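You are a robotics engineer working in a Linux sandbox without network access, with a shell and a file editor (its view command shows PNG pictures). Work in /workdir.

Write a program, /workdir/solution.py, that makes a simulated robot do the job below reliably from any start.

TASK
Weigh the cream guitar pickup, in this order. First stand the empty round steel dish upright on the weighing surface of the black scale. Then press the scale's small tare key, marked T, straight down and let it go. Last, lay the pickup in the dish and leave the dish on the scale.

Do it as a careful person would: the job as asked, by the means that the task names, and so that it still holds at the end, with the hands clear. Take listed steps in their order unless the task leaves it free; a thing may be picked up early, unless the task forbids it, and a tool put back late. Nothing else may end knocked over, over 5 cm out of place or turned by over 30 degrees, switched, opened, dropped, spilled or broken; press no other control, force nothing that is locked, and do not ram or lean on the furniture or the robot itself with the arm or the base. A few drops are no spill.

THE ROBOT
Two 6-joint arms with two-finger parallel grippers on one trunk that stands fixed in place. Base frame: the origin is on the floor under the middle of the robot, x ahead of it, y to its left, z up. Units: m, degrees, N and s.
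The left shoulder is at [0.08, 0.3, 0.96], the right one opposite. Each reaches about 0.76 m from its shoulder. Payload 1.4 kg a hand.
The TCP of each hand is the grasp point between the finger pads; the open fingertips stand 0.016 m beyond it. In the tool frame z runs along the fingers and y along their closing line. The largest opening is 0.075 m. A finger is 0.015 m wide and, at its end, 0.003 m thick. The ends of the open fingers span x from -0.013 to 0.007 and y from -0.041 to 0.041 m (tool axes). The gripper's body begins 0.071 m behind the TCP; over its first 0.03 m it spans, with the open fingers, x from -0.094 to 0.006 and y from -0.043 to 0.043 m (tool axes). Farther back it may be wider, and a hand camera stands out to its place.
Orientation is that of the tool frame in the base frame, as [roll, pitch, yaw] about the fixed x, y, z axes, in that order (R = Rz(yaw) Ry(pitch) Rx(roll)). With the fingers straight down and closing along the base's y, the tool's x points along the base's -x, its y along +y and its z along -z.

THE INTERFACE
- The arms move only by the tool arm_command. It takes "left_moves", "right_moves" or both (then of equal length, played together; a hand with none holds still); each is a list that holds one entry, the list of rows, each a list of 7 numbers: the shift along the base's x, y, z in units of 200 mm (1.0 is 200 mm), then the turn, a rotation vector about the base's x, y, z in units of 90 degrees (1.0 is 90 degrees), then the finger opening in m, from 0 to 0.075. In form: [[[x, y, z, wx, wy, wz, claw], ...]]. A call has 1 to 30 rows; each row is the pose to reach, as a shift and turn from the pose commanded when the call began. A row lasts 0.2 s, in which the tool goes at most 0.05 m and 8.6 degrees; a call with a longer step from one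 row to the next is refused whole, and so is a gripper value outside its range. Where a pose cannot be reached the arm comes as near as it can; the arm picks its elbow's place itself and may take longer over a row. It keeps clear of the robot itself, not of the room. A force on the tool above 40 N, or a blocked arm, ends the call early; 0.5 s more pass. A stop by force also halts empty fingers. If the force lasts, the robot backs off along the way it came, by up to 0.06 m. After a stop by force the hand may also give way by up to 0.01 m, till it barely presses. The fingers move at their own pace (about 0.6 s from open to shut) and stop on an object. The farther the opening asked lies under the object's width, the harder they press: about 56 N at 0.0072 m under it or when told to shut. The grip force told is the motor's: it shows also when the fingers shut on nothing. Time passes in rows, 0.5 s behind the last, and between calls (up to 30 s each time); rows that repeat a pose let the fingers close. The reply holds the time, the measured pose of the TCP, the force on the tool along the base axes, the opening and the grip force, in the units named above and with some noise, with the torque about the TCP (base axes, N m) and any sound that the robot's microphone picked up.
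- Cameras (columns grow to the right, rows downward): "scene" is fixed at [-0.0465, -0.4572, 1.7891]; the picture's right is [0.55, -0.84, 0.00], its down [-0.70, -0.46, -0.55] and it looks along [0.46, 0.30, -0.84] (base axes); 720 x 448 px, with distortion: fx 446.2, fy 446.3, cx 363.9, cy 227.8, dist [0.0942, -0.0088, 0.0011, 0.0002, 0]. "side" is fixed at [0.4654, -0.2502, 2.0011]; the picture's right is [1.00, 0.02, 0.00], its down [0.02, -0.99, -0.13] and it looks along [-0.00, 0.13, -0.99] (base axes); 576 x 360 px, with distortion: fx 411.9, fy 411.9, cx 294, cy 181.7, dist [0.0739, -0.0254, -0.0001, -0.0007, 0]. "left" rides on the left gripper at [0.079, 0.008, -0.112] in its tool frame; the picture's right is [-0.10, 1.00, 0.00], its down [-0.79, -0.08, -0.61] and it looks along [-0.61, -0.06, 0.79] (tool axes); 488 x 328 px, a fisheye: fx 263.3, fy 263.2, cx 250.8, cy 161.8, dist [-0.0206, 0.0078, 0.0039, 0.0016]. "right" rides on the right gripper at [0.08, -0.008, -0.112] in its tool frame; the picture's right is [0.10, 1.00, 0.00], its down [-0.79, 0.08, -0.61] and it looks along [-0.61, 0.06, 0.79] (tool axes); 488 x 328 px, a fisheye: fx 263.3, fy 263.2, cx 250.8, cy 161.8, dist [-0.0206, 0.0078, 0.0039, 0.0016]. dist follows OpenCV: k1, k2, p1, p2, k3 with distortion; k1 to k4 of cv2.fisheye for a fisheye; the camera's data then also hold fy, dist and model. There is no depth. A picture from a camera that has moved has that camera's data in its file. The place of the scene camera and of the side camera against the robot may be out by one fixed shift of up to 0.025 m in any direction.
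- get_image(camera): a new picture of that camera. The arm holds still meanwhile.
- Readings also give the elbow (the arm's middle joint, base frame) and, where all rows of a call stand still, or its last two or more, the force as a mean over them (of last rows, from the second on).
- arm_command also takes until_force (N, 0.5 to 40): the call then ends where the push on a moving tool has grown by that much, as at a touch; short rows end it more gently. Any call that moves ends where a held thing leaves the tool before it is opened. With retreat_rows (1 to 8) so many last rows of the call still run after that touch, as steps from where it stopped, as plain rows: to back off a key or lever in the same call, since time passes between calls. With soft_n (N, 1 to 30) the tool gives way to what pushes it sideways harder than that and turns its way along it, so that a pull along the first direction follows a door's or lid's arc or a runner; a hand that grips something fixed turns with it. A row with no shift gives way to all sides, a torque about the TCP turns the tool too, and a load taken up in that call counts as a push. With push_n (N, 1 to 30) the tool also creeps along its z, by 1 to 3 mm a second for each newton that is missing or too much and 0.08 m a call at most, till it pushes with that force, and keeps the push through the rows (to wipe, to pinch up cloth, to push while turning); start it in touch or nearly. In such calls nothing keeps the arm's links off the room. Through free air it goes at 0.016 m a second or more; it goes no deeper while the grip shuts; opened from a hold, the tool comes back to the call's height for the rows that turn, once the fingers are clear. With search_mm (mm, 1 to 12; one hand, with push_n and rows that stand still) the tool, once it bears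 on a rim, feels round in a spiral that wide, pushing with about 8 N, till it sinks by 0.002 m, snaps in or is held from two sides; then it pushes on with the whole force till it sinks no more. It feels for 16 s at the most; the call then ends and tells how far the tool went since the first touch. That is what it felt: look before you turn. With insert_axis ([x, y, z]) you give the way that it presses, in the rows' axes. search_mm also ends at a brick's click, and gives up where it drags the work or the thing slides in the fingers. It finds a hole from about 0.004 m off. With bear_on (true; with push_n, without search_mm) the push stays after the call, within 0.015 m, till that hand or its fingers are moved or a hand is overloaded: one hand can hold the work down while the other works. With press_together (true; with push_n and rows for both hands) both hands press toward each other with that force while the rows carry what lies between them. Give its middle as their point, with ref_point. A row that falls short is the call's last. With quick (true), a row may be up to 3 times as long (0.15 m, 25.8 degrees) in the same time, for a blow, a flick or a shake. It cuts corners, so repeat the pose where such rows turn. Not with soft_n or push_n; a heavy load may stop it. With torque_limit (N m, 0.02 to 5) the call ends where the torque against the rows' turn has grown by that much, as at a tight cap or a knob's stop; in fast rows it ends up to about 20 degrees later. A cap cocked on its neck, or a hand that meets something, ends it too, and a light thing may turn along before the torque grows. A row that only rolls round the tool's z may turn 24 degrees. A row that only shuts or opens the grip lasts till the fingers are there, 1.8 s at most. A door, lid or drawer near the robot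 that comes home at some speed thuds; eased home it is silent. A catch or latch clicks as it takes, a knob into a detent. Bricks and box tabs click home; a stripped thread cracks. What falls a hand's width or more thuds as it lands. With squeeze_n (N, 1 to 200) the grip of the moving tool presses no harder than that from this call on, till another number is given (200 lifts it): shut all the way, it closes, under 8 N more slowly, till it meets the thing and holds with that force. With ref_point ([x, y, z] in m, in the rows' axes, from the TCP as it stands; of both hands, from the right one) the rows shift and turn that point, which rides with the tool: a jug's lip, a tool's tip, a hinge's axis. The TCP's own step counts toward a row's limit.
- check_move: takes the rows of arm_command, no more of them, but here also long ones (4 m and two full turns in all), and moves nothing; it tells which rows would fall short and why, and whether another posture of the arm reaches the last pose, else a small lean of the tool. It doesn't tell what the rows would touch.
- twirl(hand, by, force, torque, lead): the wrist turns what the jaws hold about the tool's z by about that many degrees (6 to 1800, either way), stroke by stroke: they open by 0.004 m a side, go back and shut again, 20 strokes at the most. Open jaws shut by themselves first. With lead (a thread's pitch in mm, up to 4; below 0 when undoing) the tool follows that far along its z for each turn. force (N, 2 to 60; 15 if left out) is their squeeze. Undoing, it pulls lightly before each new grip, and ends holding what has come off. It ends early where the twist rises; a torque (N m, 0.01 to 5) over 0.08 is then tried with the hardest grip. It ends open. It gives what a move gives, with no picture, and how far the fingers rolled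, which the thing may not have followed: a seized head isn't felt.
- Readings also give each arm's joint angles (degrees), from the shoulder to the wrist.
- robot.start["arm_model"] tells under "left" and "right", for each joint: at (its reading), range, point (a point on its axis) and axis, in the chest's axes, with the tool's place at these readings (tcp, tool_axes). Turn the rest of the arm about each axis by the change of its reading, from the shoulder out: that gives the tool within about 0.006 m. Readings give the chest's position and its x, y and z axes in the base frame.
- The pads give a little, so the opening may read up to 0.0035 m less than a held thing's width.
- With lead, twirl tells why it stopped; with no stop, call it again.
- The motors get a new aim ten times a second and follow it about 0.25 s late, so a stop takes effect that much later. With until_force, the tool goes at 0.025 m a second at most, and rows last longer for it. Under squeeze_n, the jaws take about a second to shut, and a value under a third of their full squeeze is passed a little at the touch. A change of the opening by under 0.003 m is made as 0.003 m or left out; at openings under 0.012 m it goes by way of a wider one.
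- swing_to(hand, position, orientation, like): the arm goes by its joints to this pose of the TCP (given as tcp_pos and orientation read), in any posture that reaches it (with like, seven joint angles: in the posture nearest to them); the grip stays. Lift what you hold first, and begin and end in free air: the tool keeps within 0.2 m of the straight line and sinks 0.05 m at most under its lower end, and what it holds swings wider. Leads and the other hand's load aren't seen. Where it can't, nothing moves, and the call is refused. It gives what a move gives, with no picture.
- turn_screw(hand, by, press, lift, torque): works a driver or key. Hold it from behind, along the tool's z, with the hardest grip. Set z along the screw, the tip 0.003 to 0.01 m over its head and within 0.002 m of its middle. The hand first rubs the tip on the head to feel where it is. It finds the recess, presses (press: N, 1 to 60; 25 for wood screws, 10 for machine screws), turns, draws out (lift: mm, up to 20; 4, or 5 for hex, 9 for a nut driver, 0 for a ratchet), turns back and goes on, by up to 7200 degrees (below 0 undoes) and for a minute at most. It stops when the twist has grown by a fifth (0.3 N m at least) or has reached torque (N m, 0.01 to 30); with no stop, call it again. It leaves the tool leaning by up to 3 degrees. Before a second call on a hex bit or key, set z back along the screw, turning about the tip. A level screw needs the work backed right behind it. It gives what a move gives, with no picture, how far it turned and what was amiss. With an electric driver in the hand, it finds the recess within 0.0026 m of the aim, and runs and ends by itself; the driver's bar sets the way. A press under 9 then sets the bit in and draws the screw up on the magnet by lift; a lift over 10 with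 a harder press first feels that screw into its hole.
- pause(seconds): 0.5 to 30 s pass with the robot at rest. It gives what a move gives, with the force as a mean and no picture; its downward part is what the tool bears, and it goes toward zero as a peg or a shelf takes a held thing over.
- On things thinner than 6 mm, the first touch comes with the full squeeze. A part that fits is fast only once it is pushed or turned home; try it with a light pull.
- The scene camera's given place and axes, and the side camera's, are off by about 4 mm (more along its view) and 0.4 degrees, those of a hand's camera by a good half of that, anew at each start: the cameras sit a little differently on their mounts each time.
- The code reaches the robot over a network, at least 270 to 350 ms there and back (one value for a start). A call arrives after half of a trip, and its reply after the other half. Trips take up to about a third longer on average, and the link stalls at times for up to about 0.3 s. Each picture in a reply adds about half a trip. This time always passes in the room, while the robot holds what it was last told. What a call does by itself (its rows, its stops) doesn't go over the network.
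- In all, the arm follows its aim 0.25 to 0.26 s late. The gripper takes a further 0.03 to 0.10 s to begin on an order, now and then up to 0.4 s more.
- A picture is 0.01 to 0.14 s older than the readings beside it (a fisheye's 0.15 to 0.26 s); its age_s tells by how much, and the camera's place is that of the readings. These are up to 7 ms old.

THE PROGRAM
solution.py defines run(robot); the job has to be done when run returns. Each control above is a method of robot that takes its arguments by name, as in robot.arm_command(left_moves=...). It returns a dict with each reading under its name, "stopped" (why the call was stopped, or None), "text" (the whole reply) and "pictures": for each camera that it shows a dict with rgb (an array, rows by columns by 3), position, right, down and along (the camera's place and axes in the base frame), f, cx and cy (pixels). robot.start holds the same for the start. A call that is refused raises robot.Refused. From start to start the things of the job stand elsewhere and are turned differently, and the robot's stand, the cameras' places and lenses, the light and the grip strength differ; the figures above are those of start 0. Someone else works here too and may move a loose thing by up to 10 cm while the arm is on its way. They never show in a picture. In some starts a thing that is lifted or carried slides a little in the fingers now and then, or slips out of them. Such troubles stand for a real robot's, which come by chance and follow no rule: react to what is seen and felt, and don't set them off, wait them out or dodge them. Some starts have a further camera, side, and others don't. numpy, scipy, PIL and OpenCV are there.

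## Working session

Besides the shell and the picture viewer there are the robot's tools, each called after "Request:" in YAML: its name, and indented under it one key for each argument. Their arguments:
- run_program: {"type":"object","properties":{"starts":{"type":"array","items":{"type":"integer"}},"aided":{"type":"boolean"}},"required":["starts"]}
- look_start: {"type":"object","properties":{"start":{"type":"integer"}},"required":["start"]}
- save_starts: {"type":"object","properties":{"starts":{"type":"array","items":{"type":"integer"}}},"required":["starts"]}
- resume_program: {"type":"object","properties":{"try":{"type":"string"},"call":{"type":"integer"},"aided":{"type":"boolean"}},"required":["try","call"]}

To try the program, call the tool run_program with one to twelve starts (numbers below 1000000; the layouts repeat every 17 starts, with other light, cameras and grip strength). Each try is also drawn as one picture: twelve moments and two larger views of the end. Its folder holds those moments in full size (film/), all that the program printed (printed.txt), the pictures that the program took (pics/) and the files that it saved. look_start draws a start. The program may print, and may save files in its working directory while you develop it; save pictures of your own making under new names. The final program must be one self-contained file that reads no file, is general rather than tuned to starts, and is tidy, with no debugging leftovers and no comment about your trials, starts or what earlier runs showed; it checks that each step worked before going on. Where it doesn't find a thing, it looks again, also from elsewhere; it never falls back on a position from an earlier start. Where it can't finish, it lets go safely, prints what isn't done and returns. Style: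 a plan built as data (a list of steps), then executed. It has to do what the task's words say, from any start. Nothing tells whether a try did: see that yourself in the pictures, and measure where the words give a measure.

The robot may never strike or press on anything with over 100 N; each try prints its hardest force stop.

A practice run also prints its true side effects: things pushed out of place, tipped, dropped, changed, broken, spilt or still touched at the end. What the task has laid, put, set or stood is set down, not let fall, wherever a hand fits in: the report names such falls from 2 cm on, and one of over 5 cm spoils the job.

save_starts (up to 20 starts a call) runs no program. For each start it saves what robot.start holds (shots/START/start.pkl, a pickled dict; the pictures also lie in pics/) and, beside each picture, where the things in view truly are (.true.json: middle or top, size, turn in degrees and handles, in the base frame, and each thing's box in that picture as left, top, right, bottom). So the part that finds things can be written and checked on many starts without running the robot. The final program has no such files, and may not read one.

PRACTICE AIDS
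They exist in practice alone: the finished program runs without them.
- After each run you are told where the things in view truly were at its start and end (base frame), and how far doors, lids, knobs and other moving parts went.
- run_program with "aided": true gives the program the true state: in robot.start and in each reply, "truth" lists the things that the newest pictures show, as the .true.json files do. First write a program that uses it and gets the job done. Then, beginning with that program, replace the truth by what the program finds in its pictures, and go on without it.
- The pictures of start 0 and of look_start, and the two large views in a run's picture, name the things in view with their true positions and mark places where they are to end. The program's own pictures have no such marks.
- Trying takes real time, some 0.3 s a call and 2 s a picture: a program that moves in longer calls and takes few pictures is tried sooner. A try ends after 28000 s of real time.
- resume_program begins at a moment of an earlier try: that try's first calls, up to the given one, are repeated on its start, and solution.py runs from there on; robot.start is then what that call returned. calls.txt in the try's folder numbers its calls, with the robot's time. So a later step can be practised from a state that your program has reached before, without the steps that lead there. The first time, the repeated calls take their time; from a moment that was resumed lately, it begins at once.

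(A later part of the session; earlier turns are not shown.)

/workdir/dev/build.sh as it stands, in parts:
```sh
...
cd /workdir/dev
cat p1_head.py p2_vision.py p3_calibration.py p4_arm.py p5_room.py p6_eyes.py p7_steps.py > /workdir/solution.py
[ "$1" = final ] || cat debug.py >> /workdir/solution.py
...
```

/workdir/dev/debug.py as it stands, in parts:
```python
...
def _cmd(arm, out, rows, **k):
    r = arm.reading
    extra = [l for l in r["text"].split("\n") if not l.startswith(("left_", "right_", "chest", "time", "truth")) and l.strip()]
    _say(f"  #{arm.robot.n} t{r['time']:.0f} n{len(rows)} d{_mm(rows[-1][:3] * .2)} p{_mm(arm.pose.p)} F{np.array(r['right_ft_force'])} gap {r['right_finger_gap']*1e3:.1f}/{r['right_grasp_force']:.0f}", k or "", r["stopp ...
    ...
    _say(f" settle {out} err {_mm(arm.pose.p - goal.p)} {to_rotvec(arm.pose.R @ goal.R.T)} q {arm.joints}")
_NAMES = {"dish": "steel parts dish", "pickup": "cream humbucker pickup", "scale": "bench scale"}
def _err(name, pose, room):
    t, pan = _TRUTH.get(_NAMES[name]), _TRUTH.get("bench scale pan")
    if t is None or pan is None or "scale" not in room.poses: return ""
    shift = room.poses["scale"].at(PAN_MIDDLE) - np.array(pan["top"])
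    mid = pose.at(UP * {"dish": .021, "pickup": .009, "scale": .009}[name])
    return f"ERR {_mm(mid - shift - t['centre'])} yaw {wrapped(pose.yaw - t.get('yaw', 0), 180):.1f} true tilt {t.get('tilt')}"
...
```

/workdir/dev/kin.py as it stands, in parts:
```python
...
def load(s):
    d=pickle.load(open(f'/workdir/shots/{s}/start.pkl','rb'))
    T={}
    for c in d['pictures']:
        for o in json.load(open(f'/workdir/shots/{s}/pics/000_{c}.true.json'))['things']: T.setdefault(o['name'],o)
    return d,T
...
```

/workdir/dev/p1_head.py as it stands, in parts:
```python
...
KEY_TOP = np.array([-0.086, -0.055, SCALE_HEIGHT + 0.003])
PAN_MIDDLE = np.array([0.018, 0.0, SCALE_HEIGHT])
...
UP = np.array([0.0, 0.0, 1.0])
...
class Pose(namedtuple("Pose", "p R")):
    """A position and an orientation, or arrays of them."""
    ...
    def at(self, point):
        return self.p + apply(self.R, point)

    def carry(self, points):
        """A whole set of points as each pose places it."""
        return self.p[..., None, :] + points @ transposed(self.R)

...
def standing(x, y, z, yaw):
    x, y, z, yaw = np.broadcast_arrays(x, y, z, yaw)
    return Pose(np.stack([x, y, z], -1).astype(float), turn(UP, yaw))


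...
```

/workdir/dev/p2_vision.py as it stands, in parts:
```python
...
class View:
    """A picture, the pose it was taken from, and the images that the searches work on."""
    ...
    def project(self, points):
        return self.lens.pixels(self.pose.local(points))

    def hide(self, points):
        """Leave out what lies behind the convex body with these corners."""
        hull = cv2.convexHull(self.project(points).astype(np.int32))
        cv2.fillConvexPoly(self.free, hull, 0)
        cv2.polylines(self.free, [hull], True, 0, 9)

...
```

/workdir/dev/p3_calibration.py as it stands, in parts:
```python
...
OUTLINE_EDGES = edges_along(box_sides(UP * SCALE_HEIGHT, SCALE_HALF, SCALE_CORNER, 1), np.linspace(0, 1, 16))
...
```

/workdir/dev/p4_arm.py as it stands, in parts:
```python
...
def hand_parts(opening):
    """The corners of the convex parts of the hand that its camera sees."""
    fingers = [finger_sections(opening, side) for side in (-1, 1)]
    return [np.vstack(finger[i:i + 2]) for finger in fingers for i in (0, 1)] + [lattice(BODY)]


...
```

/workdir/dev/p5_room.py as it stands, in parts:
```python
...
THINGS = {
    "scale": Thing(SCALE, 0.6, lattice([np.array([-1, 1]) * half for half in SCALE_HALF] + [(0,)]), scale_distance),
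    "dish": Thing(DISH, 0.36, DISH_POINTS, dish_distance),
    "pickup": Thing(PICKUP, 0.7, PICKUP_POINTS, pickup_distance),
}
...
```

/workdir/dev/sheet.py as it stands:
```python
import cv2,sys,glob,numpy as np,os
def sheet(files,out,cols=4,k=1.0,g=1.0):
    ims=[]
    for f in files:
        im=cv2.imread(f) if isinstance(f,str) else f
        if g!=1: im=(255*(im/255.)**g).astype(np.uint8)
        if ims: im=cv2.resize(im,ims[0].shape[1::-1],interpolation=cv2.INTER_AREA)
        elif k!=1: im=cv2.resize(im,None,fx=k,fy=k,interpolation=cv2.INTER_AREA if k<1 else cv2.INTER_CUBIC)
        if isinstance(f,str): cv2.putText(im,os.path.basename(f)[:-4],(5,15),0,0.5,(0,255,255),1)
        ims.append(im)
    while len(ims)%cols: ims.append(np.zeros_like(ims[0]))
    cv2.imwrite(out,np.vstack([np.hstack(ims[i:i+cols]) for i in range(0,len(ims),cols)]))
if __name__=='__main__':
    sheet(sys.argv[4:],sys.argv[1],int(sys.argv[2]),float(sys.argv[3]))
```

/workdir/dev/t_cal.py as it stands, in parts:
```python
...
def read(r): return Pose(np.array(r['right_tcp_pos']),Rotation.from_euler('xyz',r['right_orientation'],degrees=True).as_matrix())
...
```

View /workdir/runs/006_start7/film.png

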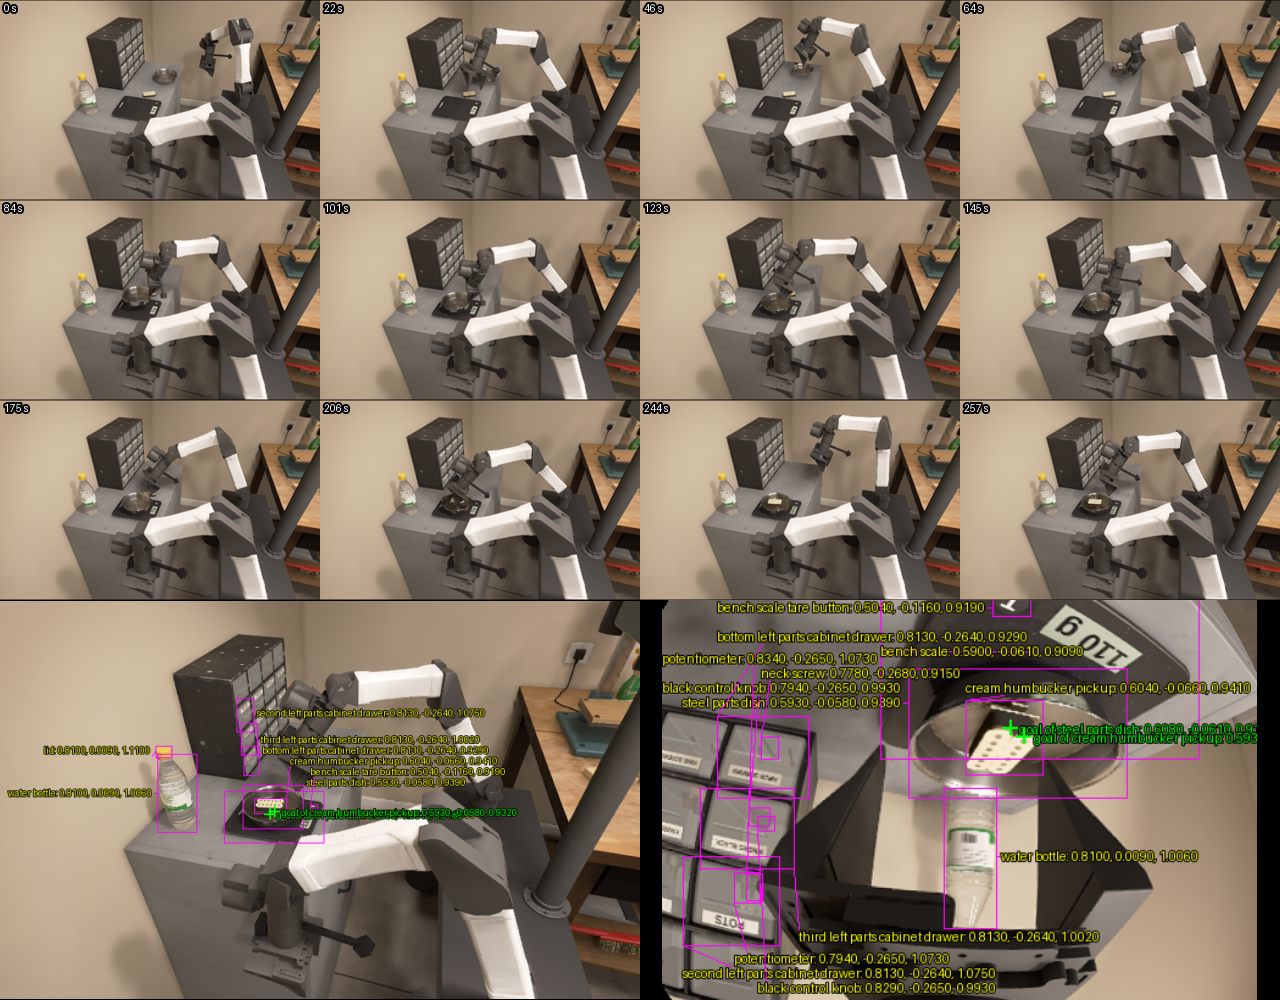

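```bash
cd /workdir/runs/006_start7; cut -c1-190 dbg.txt | head -130
```

```text
== get_ready
  #1 t2 n7 d[ -0.    0.  108.7] p[ 238.7 -601.5  991. ] F[-1.1  1.  -1.3] gap 75.0/0   right joints allow a turn about the tool's z of: [180.0, -60.0]
  #2 t7 n21 d[161.3 251.5  39. ] p[ 399.9 -351.4 1030.1] F[ 2.7 -1.5  0.6] gap 75.0/0   right joints allow a turn about the tool's z of: [120.0, -120.0]
  #3 t16 n19 d[123.9 278.1 -17.5] p[ 522.3  -74.3 1019.6] F[-0.3  0.3  0.4] gap 75.0/0   right joints allow a turn about the tool's z of: [120.0, -120.0]
LOOK #4 scale_seen False q [0. 0. 0. 0. 0. 0.] scale [  0.   0. 900.] 0.0 slack [0. 0. 0.]
SPOT scale [602.7 -61.  902.7] -0.0 score 0.87 ERR [0. 0. 0.] yaw 90.0 true tilt 0
  #5 t22 n18 d[-16.6 -29.5  20.1] p[ 516.6 -100.7 1031.5] F[-2.3 -1.  -2.2] gap 75.0/0   right joints allow a turn about the tool's z of: [50.0, -30.0]
LOOK #6 scale_seen True q [ 0.2  0.5 -0.7 -1.5 -0.3 -0.8] scale [599.4 -56.7 900.4] 0.8 slack [-0.3  0.2 -2.4]
  #7 t30 n30 d[ -1.2  32.7 -25.1] p[ 509.9  -63.3 1015.4] F[2.9 2.1 1.8] gap 75.0/0   right joints allow a turn about the tool's z of: [30.0, -60.0]
  #8 t32 n3 d[ 1.6  4.5 -4. ] p[ 511.1  -58.  1011. ] F[2.7 1.4 1.8] gap 75.0/0   right joints allow a turn about the tool's z of: [40.0, -50.0]
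LOOK #9 scale_seen True q [ 0.5 -0.6  0.1 -1.1  0.  -0.2] scale [593.9 -55.3 903.6] 0.6 slack [ 1.5 -0.7 -0.9]
  #10 t38 n20 d[  18.6 -122.9  -12.9] p[ 527.6 -183.1  993.2] F[5.9 1.  1. ] gap 75.0/0   right joints allow a turn about the tool's z of: [120.0, -120.0]
LOOK #11 scale_seen True q [ 0.5 -0.6  0.1 -1.1 -0.1 -0.2] scale [593.8 -54.9 903.4] 0.7 slack [ 0.1 -0.  -0.1]
SPOT pickup [ 576.1 -191.7  903.4] 25.6 score 0.90 ERR [ 1.3 -1.1  0. ] yaw -0.4 true tilt 0
== move_dish
  #12 t43 n11 d[ -32.  -183.9   14. ] p[ 499.1 -368.1 1006.9] F[ 4.8 -0.3  1.4] gap 75.0/0   right joints allow a turn about the tool's z of: [120.0, -120.0]
LOOK #13 scale_seen False q [ 0.5 -0.6  0.1 -1.1 -0.1 -0.2] scale [593.8 -54.9 903.4] 0.7 slack [0. 0. 0.]
SPOT dish [ 571.9 -456.6  903.4] 0.0 score 0.54 ERR [ 5.1 -1.9  0. ] yaw -26.0 true tilt 0
  #14 t46 n7 d[ 34.3 -75.6  -7.7] p[ 532.5 -442.7 1009.9] F[-2.7  1.1 -0.3] gap 75.0/0   right joints allow a turn about the tool's z of: [120.0, -120.0]
LOOK #15 scale_seen False q [ 0.5 -0.6  0.1 -1.1 -0.1 -0.2] scale [593.8 -54.9 903.4] 0.7 slack [0. 0. 0.]
SPOT dish [ 572.  -457.6  903.4] 0.0 score 0.47 ERR [ 5.2 -3.   0. ] yaw -26.0 true tilt 0
  #16 t53 n27 d[-29.9  19.4 -24.3] p[ 504.3 -425.   976.1] F[ 6.4 -0.5  1. ] gap 75.0/0   right joints allow a turn about the tool's z of: [20.0, -220.0]
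  #17 t55 n5 d[0. 0. 0.] p[ 504.3 -424.9  976.2] F[ 4.1 -0.3  1.1] gap 40.0/0   right joints allow a turn about the tool's z of: [20.0, -220.0]
  #18 t56 n3 d[-1.7  1.9  8.7] p[ 500.3 -422.9  980.5] F[ 0.8 -0.5 -2. ] gap 40.0/0   right joints allow a turn about the tool's z of: [10.0, -80.0]
  #19 t58 n3 d[ 2.3 -0.1  4.3] p[ 501.9 -422.7  984.7] F[ 0.4 -1.1 -2. ] gap 40.0/0   right joints allow a turn about the tool's z of: [10.0, -70.0]
 settle True err [-0.6  0.4 -0. ] [-0.2  0.3  0. ] q [-10.5  32.4  63.7  75.5 119.8  98.1]
LOOK #20 scale_seen False q [ 0.5 -0.6  0.1 -1.1 -0.1 -0.2] scale [593.8 -54.9 903.4] 0.7 slack [0. 0. 0.]
SPOT dish [ 568.3 -456.7  903.4] 0.0 score 0.43 ERR [ 1.5 -2.   0. ] yaw -26.0 true tilt 0
NEAR score 0.50 [ 573.4 -464.3  899.4] tilt 4.6 vs expected [ 5.1 -7.6 -4.1] [-3.8 -2.6  0. ] ERR [ 5.6 -8.2 -4.1] yaw -25.9 true tilt 0
  #21 t60 n5 d[ -2.3  -7.5 -29.9] p[ 502.4 -429.5  959.4] F[6.  0.7 0.6] gap 40.0/0   right joints allow a turn about the tool's z of: [20.0, -220.0]
  #22 t61 n3 d[-2.6 -0.8 -4.5] p[ 500.2 -431.1  957. ] F[5.3 0.  1.1] gap 40.0/0   right joints allow a turn about the tool's z of: [20.0, -220.0]
  #23 t63 n3 d[-0.3  0.8 -2.1] p[ 499.2 -430.4  954.5] F[ 4.1 -0.1  1.3] gap 40.0/0   right joints allow a turn about the tool's z of: [20.0, -220.0]
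 settle True err [-0.7 -0.1 -0.3] [ 0.  -0.1  0.1] q [-11.7  30.9  73.   66.7 119.3  96.7]
  #24 t64 n4 d[  1.2  -5.3 -19.7] p[ 499.8 -434.8  940.3] F[-3.4  0.3 -1.1] gap 40.0/0   right joints allow a turn about the tool's z of: [20.0, -220.0]
  #25 t66 n3 d[ 0.7 -1.  -5.5] p[ 501.  -435.6  937.9] F[-2.6  0.3  0.7] gap 40.0/0   right joints allow a turn about the tool's z of: [20.0, -220.0]
  #26 t67 n3 d[-0.4 -0.2 -3.1] p[ 500.3 -436.2  932.2] F[ 1.9  0.2 -0.1] gap 40.0/0   right joints allow a turn about the tool's z of: [20.0, -220.0]
  #27 t68 n3 d[0.3 0.4 2.6] p[ 500.6 -435.9  932.2] F[-1.5  0.1 -0.5] gap 40.0/0   right joints allow a turn about the tool's z of: [20.0, -220.0]
  #28 t70 n3 d[-0.   0.1  2.6] p[ 500.7 -436.5  932.5] F[ 2.8  0.3 -0.5] gap 40.0/0   right joints allow a turn about the tool's z of: [20.0, -220.0]
 settle True err [ 0.1 -0.7 -2.3] [0.1 0.2 0. ] q [-12.5  31.9  76.3  62.3 119.1  96. ]
  #29 t72 n5 d[0. 0. 0.] p[ 506.6 -435.   936. ] F[ 1.9 -0.1  1.3] gap 3.0/55   right joints allow a turn about the tool's z of: [20.0, -220.0]
  #30 t74 n6 d[-1.5 10.9 40.2] p[ 488.1 -423.   961.2] F[-2.9 -1.2 -3.9] gap 2.9/55   right joints allow a turn about the tool's z of: [20.0, -220.0]
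  #31 t76 n4 d[16.7 -1.2 14.4] p[ 504.1 -422.7  971.3] F[ 1.9 -0.9 -2.4] gap 2.9/56   right joints allow a turn about the tool's z of: [10.0, -220.0]
  #32 t77 n3 d[ 0.6 -1.3  4.7] p[ 504.7 -423.1  972.8] F[ 3.7 -0.6 -3.1] gap 2.9/55   right joints allow a turn about the tool's z of: [10.0, -220.0]
  #33 t78 n3 d[-0.  -0.9  3.2] p[ 506.1 -423.9  974.7] F[ 3.4  0.6 -3.9] gap 2.9/55   right joints allow a turn about the tool's z of: [10.0, -220.0]
 settle True err [ 1.4  0.1 -1.3] [ 0.2 -0.3 -0. ] q [-10.8  31.1  68.2  70.2 118.9  97.5]
LOOK #34 scale_seen False q [ 0.5 -0.6  0.1 -1.1 -0.1 -0.2] scale [593.8 -54.9 903.4] 0.7 slack [0. 0. 0.]
NEAR score 0.47 [ 578.  -464.1  936.1] tilt 2.4 vs expected [ 10.1 -18.7  -6.3] [-2.5  1.2 -0. ] ERR [ 12.5 -15.7  -4.3] yaw -38.1 true tilt 3
  #35 t84 n23 d[ 33.7 334.4   6.9] p[534.9 -97.9 990.4] F[-7.  -5.  -5.5] gap 2.9/55   right joints allow a turn about the tool's z of: [30.0, -30.0]
  #36 t86 n4 d[ 1.3 11.  -7.8] p[536.8 -87.4 982.8] F[-3.3 -2.7 -3.5] gap 2.9/55   right joints allow a turn about the tool's z of: [30.0, -20.0]
 settle True err [ 0.7 -0.6  0.3] [0.1 0.1 0.3] q [ 26.   45.5  42.8  74.6 112.5  82.8]
LOOK #37 scale_seen True q [ 0.6 -0.6  0.2 -1.   0.  -0.2] scale [593.5 -55.2 903. ] 0.7 slack [ 0.2 -0.  -0.6]
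NEAR score 0.48 [608.3 -54.3 945. ] tilt 1.5 vs expected [-4.   0.4  1.3] [1.  0.9 0. ] ERR [12.2 -0.7 -3. ] yaw -37.7 true tilt 5
  #38 t88 n3 d[ 2.3  0.4 -9.5] p[538.2 -85.7 971.5] F[ 1.6  0.7 -1.9] gap 2.9/55   right joints allow a turn about the tool's z of: [30.0, -20.0]
  #39 t90 n3 d[ 0.2 -1.3  2. ] p[538.9 -86.1 969.9] F[ 3.5  0.8 -1. ] gap 2.9/55   right joints allow a turn about the tool's z of: [30.0, -30.0]
  #40 t91 n3 d[-0.5 -0.9  3.6] p[539.  -86.7 969.9] F[ 3.6  2.6 -1.4] gap 2.9/55   right joints allow a turn about the tool's z of: [30.0, -30.0]
  #41 t92 n3 d[-0.6 -0.3  3.6] p[537.7 -87.2 969.9] F[ 6.3  3.5 -1.2] gap 2.9/55   right joints allow a turn about the tool's z of: [30.0, -30.0]
  #42 t94 n3 d[0.7 0.2 3.6] p[537.7 -87.2 972. ] F[ 0.3  1.6 -4.3] gap 2.9/55   right joints allow a turn about the tool's z of: [30.0, -30.0]
 settle True err [-0.7 -0.2 -1.5] [-0.3  0.1 -0.1] q [ 26.6  44.9  46.6  71.5 114.4  83.2]
  #43 t95 n3 d[ 0.6  0.2 -6.5] p[537.8 -87.3 968. ] F[ 5.4  3.5 -0.7] gap 2.9/55   right joints allow a turn about the tool's z of: [30.0, -30.0]
  #44 t96 n3 d[ 0.5  0.3 -2.5] p[538.7 -86.7 967.1] F[ 5.9  3.8 -1.4] gap 2.9/54   right joints allow a turn about the tool's z of: [30.0, -30.0]
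  #45 t98 n3 d[-0.4 -0.3 -1.6] p[537.7 -87.1 966.1] F[-0.2  1.2 -4.2] gap 2.9/55   right joints allow a turn about the tool's z of: [30.0, -30.0]
 settle True err [-0.7 -0.1  0.7] [ 0.1  0.  -0.1] q [ 26.5  44.1  49.5  69.2 114.1  83.3]
== probe
  #46 t99 n3 d[-0. -0. -2.] p[538.2 -86.7 966.1] F[5.4 3.2 0.5] gap 2.9/55   right joints allow a turn about the tool's z of: [30.0, -30.0]
  #47 t101 n3 d[-0. -0. -2.] p[537.8 -86.9 962.2] F[ 6.6  3.  -1.4] gap 2.9/55   right joints allow a turn about the tool's z of: [30.0, -40.0]
  #48 t102 n3 d[-0. -0. -2.] p[537.8 -86.8 959.4] F[6.1 4.1 0.5] gap 2.9/55   right joints allow a turn about the tool's z of: [30.0, -40.0]
  #49 t103 n3 d[-0. -0. -2.] p[538.2 -87.  958.8] F[ 6.2  4.2 -0.2] gap 2.9/55   right joints allow a turn about the tool's z of: [30.0, -40.0]
  #50 t105 n3 d[-0. -0. -2.] p[538.5 -86.8 958.5] F[ 6.3  3.3 -1. ] gap 2.9/55   right joints allow a turn about the tool's z of: [30.0, -40.0]
  #51 t106 n3 d[-0. -0. -2.] p[538.7 -86.6 957.5] F[6.5 3.3 0.7] gap 2.9/56   right joints allow a turn about the tool's z of: [30.0, -40.0]
  #52 t108 n3 d[-0. -0. -2.] p[538.9 -86.3 957.1] F[ 6.8  3.5 -0.2] gap 2.9/55   right joints allow a turn about the tool's z of: [30.0, -50.0]
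  #53 t109 n3 d[-0. -0. -2.] p[539.1 -86.4 956.3] F[ 3.7  2.8 -1.3] gap 2.9/55   right joints allow a turn about the tool's z of: [30.0, -50.0]
  #54 t110 n3 d[-0. -0. -2.] p[539.1 -86.5 956.1] F[6.1 4.7 0.8] gap 2.9/55   right joints allow a turn about the tool's z of: [30.0, -50.0]
  #55 t112 n3 d[-0. -0. -2.] p[539.4 -85.7 955.9] F[6.5 3.6 1.4] gap 2.9/55   right joints allow a turn about the tool's z of: [30.0, -50.0]
  #56 t113 n4 d[0. 0. 8.] p[537.5 -87.3 958.4] F[-5.2 -3.3 -5.7] gap 2.9/55   right joints allow a turn about the tool's z of: [30.0, -40.0]
  #57 t115 n5 d[0. 0. 0.] p[544.8 -83.8 964.6] F[ 1.5 -0.1 -1. ] gap 27.9/0   right joints allow a turn about the tool's z of: [30.0, -40.0]
  #58 t118 n7 d[-12.8   6.1  50.1] p[ 535.3  -77.3 1033.4] F[-6.  -3.2 -3.1] gap 27.9/0   right joints allow a turn about the tool's z of: [30.0, -10.0]
  #59 t123 n22 d[ 24.    0.7 -24.2] p[ 559.5  -75.2 1009.5] F[0.3 0.8 2.5] gap 74.5/0   right joints allow a turn about the tool's z of: [120.0, -120.0]
LOOK #60 scale_seen False q [ 0.6 -0.6  0.2 -1.   0.  -0.2] scale [593.5 -55.2 903. ] 0.7 slack [0. 0. 0.]
SPOT dish [599.1 -56.5 921. ] 0.0 score 0.45 ERR [ 3.7 -3.5  0. ] yaw -71.0 true tilt 0
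== press_key
  #61 t126 n10 d[-52.7 -36.  -26.6] p[ 509.7 -110.9  980.2] F[-2. -1.  0.] gap 0.0/41   right joints allow a turn about the tool's z of: [120.0, -120.0]
  #62 t128 n3 d[-1.4 -0.4  0.6] p[ 508.1 -112.2  978.8] F[6.2 3.4 3.1] gap 0.0/40   right joints allow a turn about the tool's z of: [120.0, -120.0]
  #63 t129 n3 d[0.2 0.9 1.9] p[ 507.9 -111.7  980.4] F[-3.9 -2.  -1.3] gap 0.0/41   right joints allow a turn about the tool's z of: [120.0, -120.0]
 settle True err [-0.4 -0.4 -0.4] [-0.2  0.2  0.2] q [22.3 52.1 28.9 83.6 90.  -0. ]
LOOK #64 scale_seen True q [ 0.7 -0.4 -0.1 -0.9 -0.  -0.3] scale [593.1 -53.4 903. ] 0.9 slack [ 0.5 -0.8 -0.2]
  #65 t132 n4 d[  0.5   1.6 -19.7] p[ 508.9 -110.1  949.3] F[ 3.8  1.  -0.5] gap 0.0/40   right joints allow a turn about the tool's z of: [120.0, -120.0]
  #66 t133 n3 d[-0.7  0.4 11.4] p[ 507.9 -109.7  963.6] F[7.  3.3 1.5] gap 0.0/41   right joints allow a turn about the tool's z of: [120.0, -120.0]
  #67 t134 n3 d[ 0.2 -0.  -2.8] p[ 507.5 -110.1  963. ] F[-2.  -0.2 -1.4] gap 0.0/40   right joints allow a turn about the tool's z of: [120.0, -120.0]
  #68 t136 n3 d[ 0.6  0.4 -2.2] p[ 508.5 -109.3  963. ] F[5.2 1.8 1.7] gap 0.0/40   right joints allow a turn about the tool's z of: [120.0, -120.0]
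  #69 t137 n3 d[-0.4 -0.4 -2.1] p[ 508.2 -109.9  960.7] F[ 0.6 -0.2  0. ] gap 0.0/40   right joints allow a turn about the tool's z of: [120.0, -120.0]
 settle True err [ 0.1 -0.2 -0.1] [ 0.  -0.2  0.1] q [22.5 47.8 41.7 74.7 90.2  0.2]
LOOK #70 scale_seen True q [ 0.8 -0.4 -0.1 -0.9 -0.1 -0.3] scale [592.6 -51.9 903. ] 1.0 slack [ 0.1 -1.5 -0.1]
  #71 t140 n4 d[ -0.8   0.9 -12.9] p[ 507.1 -109.7  943.4] F[6.5 3.4 2. ] gap 0.0/40   right joints allow a turn about the tool's z of: [120.0, -120.0]
  #72 t141 n3 d[0.7 1.3 4.2] p[ 508.3 -107.8  950. ] F[-0.4 -1.  -0.3] gap 0.0/41   right joints allow a turn about the tool's z of: [120.0, -120.0]
  #73 t142 n3 d[-0.5 -0.6 -2.3] p[ 507.1 -108.6  948.4] F[-0.6 -0.6 -1.2] gap 0.0/40   right joints allow a turn about the tool's z of: [120.0, -120.0]
 settle True err [-0.7 -0.2  0.7] [-0.1  0.2 -0.1] q [22.6 47.1 45.8 71.8 90.3  0.6]
== probe
  #74 t144 n3 d[-0. -0. -2.] p[ 507.7 -108.3  948.4] F[3.2 0.9 0.2] gap 0.0/40   right joints allow a turn about the tool's z of: [120.0, -120.0]
  #75 t145 n3 d[-0. -0. -2.] p[ 508.  -107.8  947.8] F[8.5 3.2 3.9] gap 0.0/41   right joints allow a turn about the tool's z of: [120.0, -120.0]
  #76 t146 n3 d[-0. -0. -2.] p[ 507.8 -107.8  944.1] F[4.2 1.8 1.8] gap 0.0/41   right joints allow a turn about the tool's z of: [120.0, -120.0]
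  #77 t148 n3 d[-0. -0. -2.] p[ 507.8 -107.9  941.4] F[4.7 1.3 1.5] gap 0.0/41   right joints allow a turn about the tool's z of: [120.0, -120.0]
  #78 t149 n3 d[-0. -0. -2.] p[ 507.9 -107.8  939.9] F[6.7 1.9 2.7] gap 0.0/40   right joints allow a turn about the tool's z of: [120.0, -120.0] heard: click
  #79 t151 n3 d[-0. -0. -2.] p[ 507.9 -107.8  939.7] F[7.1 1.7 3.3] gap 0.0/40   right joints allow a turn about the tool's z of: [120.0, -120.0]
LOOK #80 scale_seen True q [ 1.  -0.5  0.1 -1.2 -0.1 -0.2] scale [592.  -49.6 902.4] 1.3 slack [ 0.6 -1.2 -0.5]
== probe
  #81 t153 n3 d[-0. -0. -2.] p[ 506.6 -106.2  938.9] F[6.6 2.8 3.5] gap 0.0/40   right joints allow a turn about the tool's z of: [120.0, -120.0]
  #82 t154 n3 d[-0. -0. -2.] p[ 506.5 -106.3  938.7] F[6.7 1.7 4.1] gap 0.0/40   right joints allow a turn about the tool's z of: [120.0, -120.0]
  #83 t155 n3 d[-0. -0. -2.] p[ 506.5 -106.4  938.6] F[5.9 1.7 4.9] gap 0.0/40   right joints allow a turn about the tool's z of: [120.0, -120.0]
  #84 t157 n3 d[-0. -0. -2.] p[ 506.5 -106.4  938.4] F[7.2 1.1 6.1] gap 0.0/40   right joints allow a turn about the tool's z of: [120.0, -120.0]
  #85 t158 n3 d[-0. -0. -2.] p[ 506.5 -106.3  938.4] F[6.1 2.5 5.8] gap 0.0/40   right joints allow a turn about the tool's z of: [120.0, -120.0]
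LOOK #86 scale_seen True q [ 1.2 -0.5  0.3 -1.3 -0.1 -0.2] scale [591.3 -47.7 902.1] 1.4 slack [ 0.4 -1.  -0.7]
  #87 t160 n4 d[ 1.8 -3.9 42.4] p[ 507.1 -106.4  975.9] F[0.1 0.6 0.7] gap 0.0/40   right joints allow a turn about the tool's z of: [120.0, -120.0]
LOOK #88 scale_seen True q [ 1.3 -0.5  0.2 -1.3 -0.1 -0.3] scale [591.  -47.  902.2] 1.5 slack [ 0.2  0.7 -0.3]
== move_pickup
  #89 t164 n12 d[ 28.3 -94.5  23. ] p[ 537.7 -199.   988.9] F[6.5 1.2 2.6] gap 75.0/0   right joints allow a turn about the tool's z of: [120.0, -120.0]
LOOK #90 scale_seen True q [ 1.2 -0.6  0.3 -1.2 -0.1 -0.2] scale [591.  -47.7 902.4] 1.4 slack [-0.1  0.5  0. ]
SPOT pickup [ 575.8 -185.3  902.4] 27.5 score 0.86 ERR [ 3.8 -2.   0. ] yaw 1.5 true tilt 0
GRASP cost 1.0
  #91 t170 n18 d[ 16.7   2.8 -18.3] p[ 554.  -197.   972.6] F[5.2 1.4 0.4] gap 58.0/0   right joints allow a turn about the tool's z of: [130.0, -100.0]
 settle True err [ 0.1 -0.3  0.6] [-0.1 -0.1 -0.4] q [  8.1  26.5  80.2  35.9  79.  -13.7]
LOOK #92 scale_seen True q [ 1.2 -0.7  0.4 -1.1 -0.  -0. ] scale [590.5 -48.5 903.1] 1.2 slack [-0.   0.3  0.6]
SPOT pickup [ 575.2 -185.2  903.1] 26.0 score 0.83 ERR [ 3.7 -1.1  0. ] yaw -0.0 true tilt 0
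  #93 t173 n5 d[  9.9   5.4 -30.8] p[ 563.6 -192.9  954.9] F[ 0.7 -0.3  1. ] gap 58.0/0   right joints allow a turn about the tool's z of: [130.0, -100.0]
  #94 t175 n4 d[ -0.1   1.3 -13. ] p[ 563.  -191.7  939.1] F[-4.1 -0.3  0.4] gap 58.0/0   right joints allow a turn about the tool's z of: [130.0, -100.0]
  #95 t176 n3 d[0.6 0.1 2.7] p[ 563.7 -191.8  939.7] F[-0.3 -0.3  0.4] gap 58.0/0   right joints allow a turn about the tool's z of: [130.0, -100.0]
  #96 t177 n3 d[-0.1  0.2  2.1] p[ 563.6 -191.5  939.8] F[-1.2 -0.2 -0.8] gap 58.0/0   right joints allow a turn about the tool's z of: [130.0, -100.0]
  #97 t179 n3 d[ 0.  -0.1  2. ] p[ 563.6 -191.3  939.8] F[-0.7 -0.7  0.4] gap 58.0/0   right joints allow a turn about the tool's z of: [130.0, -100.0]
 settle True err [ 0.   0.3 -2.1] [-0.2  0.1  0.1] q [  8.5  30.   82.5  30.4  78.8 -14. ]
  #98 t180 n4 d[  6.4   2.9 -18.1] p[ 570.7 -188.5  930.7] F[-0.5 -1.   2.3] gap 58.0/0   right joints allow a turn about the tool's z of: [130.0, -100.0]
  #99 t182 n3 d[-0.7  0.3 -8.8] p[ 570.4 -187.7  921.3] F[0.5 0.  1.7] gap 58.0/0   right joints allow a turn about the tool's z of: [130.0, -100.0]
```

```bash
cd /workdir; sed -i 's/("left_", "right_", "chest", "time", "truth")/("left", "right", "chest", "time", "truth")/' dev/debug.py; cd runs/006_start7; sed 's/right joints allow.*\]//' dbg.txt | cut -c1-170 | sed -n '131,200p' | grep -v '^ *File\|^    '; ls pics | grep right.png | tr '\n' ' '; cd /workdir; python3 dev/sheet.py view/s.png 4 0.8 runs/006_start7/pics/{013,015,020,034,037,060,070,080,088,092}_right.png $(ls runs/006_start7/pics/1*_right.png | head -6)
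```

```text
 settle True err [ 0.3  0.6 -0.6] [-0.1 -0.3 -0.2] q [  8.9  32.   83.9  26.4  79.2 -13.5]
  #100 t184 n5 d[0. 0. 0.] p[ 570.2 -187.5  920.4] F[ 0.3 -0.1  2. ] gap 35.0/55   
LOOK #101 scale_seen True q [ 1.2 -0.6 -0.1 -0.7 -0.  -0. ] scale [590.3 -48.5 904.4] 1.3 slack [-0.6 -0.4  0.5]
  #102 t187 n7 d[-16.   -7.8  50.2] p[ 549.1 -194.7  950.3] F[-0.2  0.1 -3.1] gap 35.0/55   
  #103 t188 n4 d[ 6.4 -1.5 21.7] p[ 554.7 -198.   970.8] F[ 0.3  1.3 -3.8] gap 35.0/55   
 settle True err [-0.4 -1.9 -1.4] [-0.2  0.4 -0.3] q [  8.   26.7  80.8  35.4  78.8 -14.1]
LOOK #104 scale_seen True q [ 1.2 -0.7  0.  -0.7  0.  -0. ] scale [418.3 -53.6 904.8] -178.6 slack [0.4 0.  0.5]
  #105 t195 n24 d[ 22.  135.9  33.6] p[ 573.9  -63.  1021.9] F[-0.1 -1.1  0.4] gap 35.0/55   
  #106 t196 n4 d[ -2.3   1.9 -17. ] p[ 573.3  -61.8 1000.1] F[-0.6 -1.4 -1.7] gap 35.0/54   
  #107 t198 n3 d[-1.4  0.8  4.7] p[ 572.7  -60.7 1000.2] F[-0.5 -1.5 -1.4] gap 35.0/54   
  #108 t199 n3 d[-0.9 -0.3  4.6] p[ 571.3  -61.1 1003.5] F[-2.8 -1.9 -3.1] gap 35.0/55   
 settle True err [-0.5 -0.  -1.3] [-0.3  0.2 -0.1] q [ 26.4  45.6  42.7  54.6 102.3  14. ]
LOOK #109 scale_seen False q [ 1.2 -0.7  0.  -0.7  0.  -0. ] scale [418.3 -53.6 904.8] -178.6 slack [0. 0. 0.]
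  #110 t202 n6 d[ 13.6   1.6 -36.4] p[583.3 -56.9 981.4] F[ 0.5 -0.1  1.1] gap 35.0/55   
  #111 t203 n4 d[  1.7  -2.2 -13.4] p[584.2 -58.6 964.8] F[-2.3  0.5 -0.7] gap 35.0/55   
  #112 t205 n3 d[ 1.1 -0.4  3.1] p[585.2 -59.1 965.4] F[-8.  -2.8 -3.6] gap 35.0/55   
  #113 t206 n3 d[0.1 0.1 2.5] p[586.6 -58.5 966.1] F[-1.   0.6 -1.4] gap 35.0/55   
  #114 t207 n3 d[-1.3 -0.5  1.8] p[586.6 -58.6 966.2] F[0.3 1.1 0.1] gap 35.0/55   
 settle True err [ 1.3  0.4 -1.6] [0.1 0.  0. ] q [ 25.7  47.6  48.2  46.8 101.6  13.6]
  #115 t209 n4 d[  5.    0.4 -16.4] p[591.1 -58.9 960.5] F[-1.1  0.2  1.5] gap 35.0/54   
  #116 t210 n3 d[  0.5   0.9 -10.6] p[592.  -57.8 956.1] F[-6.6 -1.7 -0.2] gap 35.0/55   
  #117 t212 n3 d[-0.3 -0.2 -6.2] p[594.2 -57.  956.3] F[-5.2 -1.6  2.1] gap 35.0/54   
  #118 t213 n3 d[-2.6 -1.  -6.3] p[593.9 -56.3 955.9] F[-5.7 -2.   3.4] gap 35.0/55   
  #119 t214 n3 d[-2.3 -1.7 -5.9] p[594.  -56.4 955.7] F[-3.8 -1.9  4.8] gap 35.0/55   
 settle False err [2.2 1.5 5.8] [ 0.4 -1.  -0. ] q [ 25.6  48.4  49.6  43.5 101.8  13.4]
== probe
  #120 t216 n3 d[-0. -0. -2.] p[594.1 -56.4 955.6] F[-1.2 -0.2  5.5] gap 35.0/55   
  #121 t217 n3 d[-0. -0. -2.] p[594.2 -55.8 955.7] F[ 7.3  3.4 10.2] gap 35.0/55   
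  #122 t219 n3 d[-0. -0. -2.] p[594.9 -55.7 955.3] F[4.2 2.3 9.6] gap 35.0/55   
  #123 t220 n3 d[-0. -0. -2.] p[595.3 -55.9 955.2] F[2.2 1.7 8.9] gap 35.0/55   
  #124 t222 n3 d[-0. -0. -2.] p[595.2 -56.  955.1] F[3.7 1.6 9.9] gap 35.0/54   
  #125 t223 n3 d[-0. -0. -2.] p[596.6 -55.7 954.8] F[3.1 0.8 8.3] gap 35.0/55   
  #126 t224 n3 d[-0. -0. -2.] p[597.2 -55.4 954.6] F[2.2 1.7 9.9] gap 35.0/55   
  #127 t226 n3 d[-0. -0. -2.] p[598.2 -55.6 954.4] F[1.9 1.7 9.9] gap 35.0/55   
  #128 t227 n3 d[-0. -0. -2.] p[599.8 -54.9 954.2] F[ 2.2  1.2 11.1] gap 35.0/54   
  #129 t229 n3 d[-0. -0. -2.] p[600.1 -54.8 954.2] F[0.7 0.8 9.4] gap 35.0/54   
  #130 t230 n4 d[0. 0. 8.] p[600.2 -54.8 954.5] F[-8.3 -4.   4. ] gap 35.0/55   
  #131 t232 n5 d[0. 0. 0.] p[600.7 -54.3 953.1] F[-7.4 -2.6  3.5] gap 46.0/0   
  #132 t234 n8 d[-23.7  -3.1  62.3] p[566.  -65.5 964.4] F[-0.4 -0.2 -2.6] gap 46.0/0   
  #133 t238 n13 d[-31.6 -19.2  53.7] p[ 534.3  -83.8 1027.2] F[8.9 4.9 4. ] gap 75.0/0   
LOOK #134 scale_seen False q [ 1.2 -0.7  0.  -0.7  0.  -0. ] scale [418.3 -53.6 904.8] -178.6 slack [0. 0. 0.]
SPOT pickup None
  #135 t244 n20 d[-140.2 -262.1    5.9] p[ 402.3 -350.6 1030.9] F[ 3.9 -0.7  2.6] gap 75.0/0   
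  #138 t250 n17 d[140.5 253.6 -23.3] p[ 532.5  -95.5 1016.1] F[-6.7 -2.6 -3.7] gap 75.0/0   
LOOK #139 scale_seen True q [ 1.2 -0.7 -0.  -0.7  0.   0. ] scale [418.6 -52.2 904.6] -178.6 slack [-0.3 -0.4 -0.6]
SPOT pickup None
  #140 t253 n8 d[-64.3  36.7   3.9] p[ 470.4  -59.3 1017.4] F[-2.5 -2.  -1.3] gap 75.0/0   
LOOK #141 scale_seen True q [ 1.2 -0.7  0.  -0.7  0.   0. ] scale [418.2 -51.7 904.5] -178.7 slack [-0.3 -0.7 -0.6]
SPOT pickup [618.6 -83.8 904.5] 142.3 score 0.76 ERR [222.4 -26.7 -32. ] yaw -48.7 true tilt 0
  #142 t257 n8 d[ 72.  -54.3  -7.9] p[ 542.  -110.4 1008.8] F[ 0.7  1.2 -0.3] gap 75.0/0   
LOOK #143 scale_seen False q [ 1.2 -0.7  0.  -0.7  0.   0. ] scale [418.2 -51.7 904.5] -178.7 slack [0. 0. 0.]
SPOT pickup None
== move_pickup TROUBLE there is no way to look there
Traceback (most recent call last):
000_right.png 006_right.png 009_right.png 013_right.png 016_right.png 018_right.png 021_right.png 027_right.png 045_right.png 049_right.png 078_right.png 083_right.png 090_right.png 101_right.png 108_right.png 110_right.png 113_right.png 115_right.png 125_right.png 129_right.png 135_right.png 163_right.png 169_right.png 171_right.png 173_right.png [ WARN:0@0.014] global loadsave.cpp:275 findDecoder imread_('runs/006_start7/pics/015_right.png'): can't open/read file: check file path/integrity
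Traceback (most recent call last):
  File "/workdir/dev/sheet.py", line 14, in <module>
    sheet(sys.argv[4:],sys.argv[1],int(sys.argv[2]),float(sys.argv[3]))
    ~~~~~^^^^^^^^^^^^^^^^^^^^^^^^^^^^^^^^^^^^^^^^^^^^^^^^^^^^^^^^^^^^^^
  File "/workdir/dev/sheet.py", line 7, in sheet
    if ims: im=cv2.resize(im,ims[0].shape[1::-1],interpolation=cv2.INTER_AREA)
               ~~~~~~~~~~^^^^^^^^^^^^^^^^^^^^^^^^^^^^^^^^^^^^^^^^^^^^^^^^^^^^^
cv2.error: OpenCV(4.12.0) /io/opencv/modules/imgproc/src/resize.cpp:4208: error: (-215:Assertion failed) !ssize.empty() in function 'resize'
```

View /workdir/view/s.png

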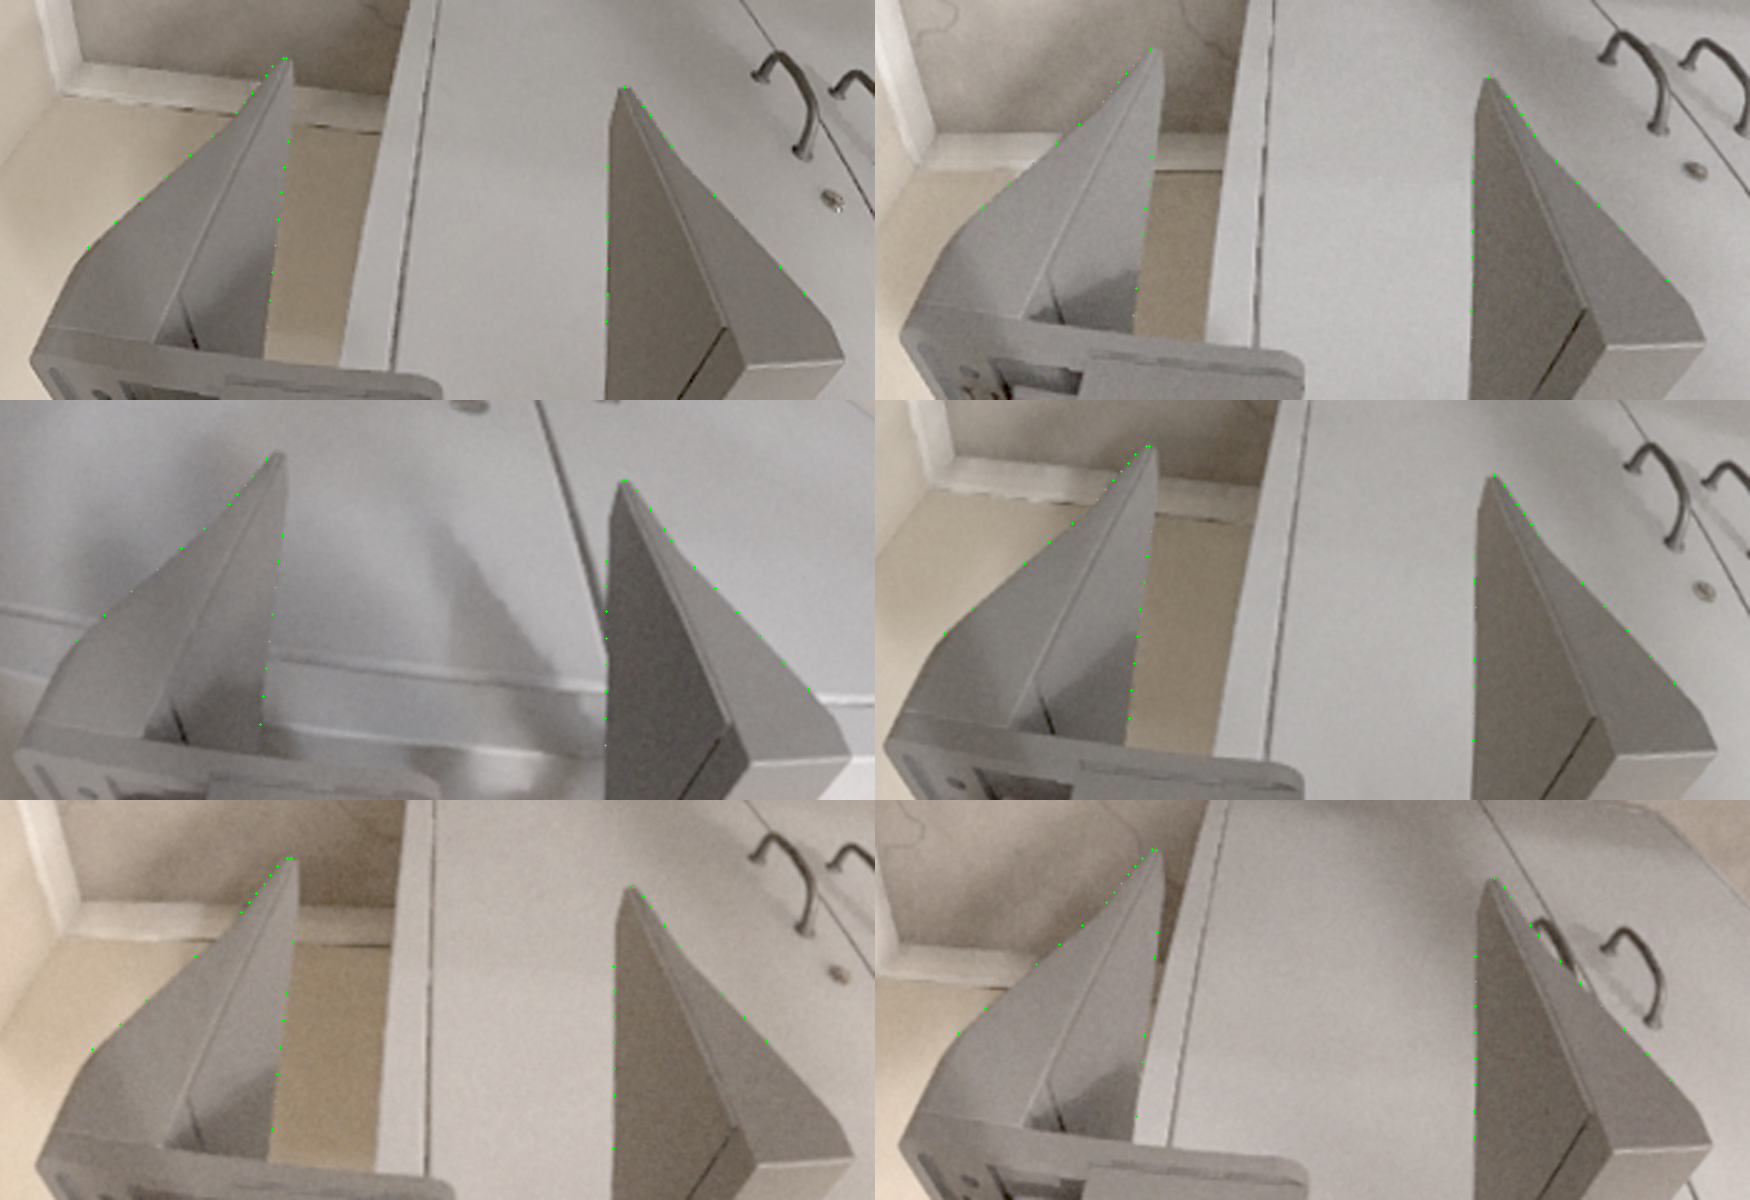

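```bash
cd /workdir/dev; cat > lib.py <<'E'
import pickle,sys,os,glob,time
HERE=os.path.dirname(os.path.abspath(__file__))
exec(''.join(open(f'{HERE}/{f}').read() for f in ('p1_head.py','p2_vision.py','p3_calibration.py','p4_arm.py','p5_room.py','p6_eyes.py')))
from sheet import sheet
np.set_printoptions(linewidth=220,suppress=True,precision=2)
def looks(run):
    d=glob.glob(f'/workdir/runs/{run}')[0]
    return pickle.load(open(d+'/looks.pkl','rb'))
def view_of(L,hide=True):
    v=View(L['picture'],Pose(*L['camera']))
    if hide:
        for part in hand_parts(L['gap']): v.hide(Pose(*L['tool']).carry(part))
    return v
def true_pose(L,name):
    t=L['truth'].get({'dish':'steel parts dish','pickup':'cream humbucker pickup'}[name]); pan=L['truth'].get('bench scale pan')
    if t is None or 'scale' not in L['things']: return None
    shift=Pose(*L['things']['scale']).at(PAN_MIDDLE)-pan['top']
    return standing(*(np.array(t['centre'])+shift-UP*{'dish':.021,'pickup':.009}[name]),t['yaw']+Pose(*L['things']['scale']).yaw)
def show(L,k=1.,dots=True):
    im=cv2.resize(L['picture']['rgb'][...,::-1],None,fx=k,fy=k,interpolation=cv2.INTER_CUBIC); v=view_of(L)
    if dots:
        for name,p in L['things'].items():
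            pts=THINGS[name].points if name!='scale' else np.vstack([OUTLINE_EDGES.points[::3],KEY_TOP])
            for u in v.project(Pose(*p).carry(pts)):
                if np.abs(u).max()<2000: cv2.circle(im,tuple(((u+.5)*k).astype(int).tolist()),1,(0,255,0),-1)
    cv2.putText(im,f"#{L['n']}",(5,15),0,.5,(0,255,255),1); return im
if __name__=='__main__':
    Ls=looks(sys.argv[1]); ns=[int(a) for a in sys.argv[4:]]
    sheet([show(L,float(sys.argv[3])) for L in Ls if not ns or L['n'] in ns],'/workdir/view/s.png',int(sys.argv[2]))
E
python3 lib.py 006_start7 4 0.9 13 15 20 34 37 60 70 80 88 92 101 104 109 134 139 141
```

```text
(no output)
```

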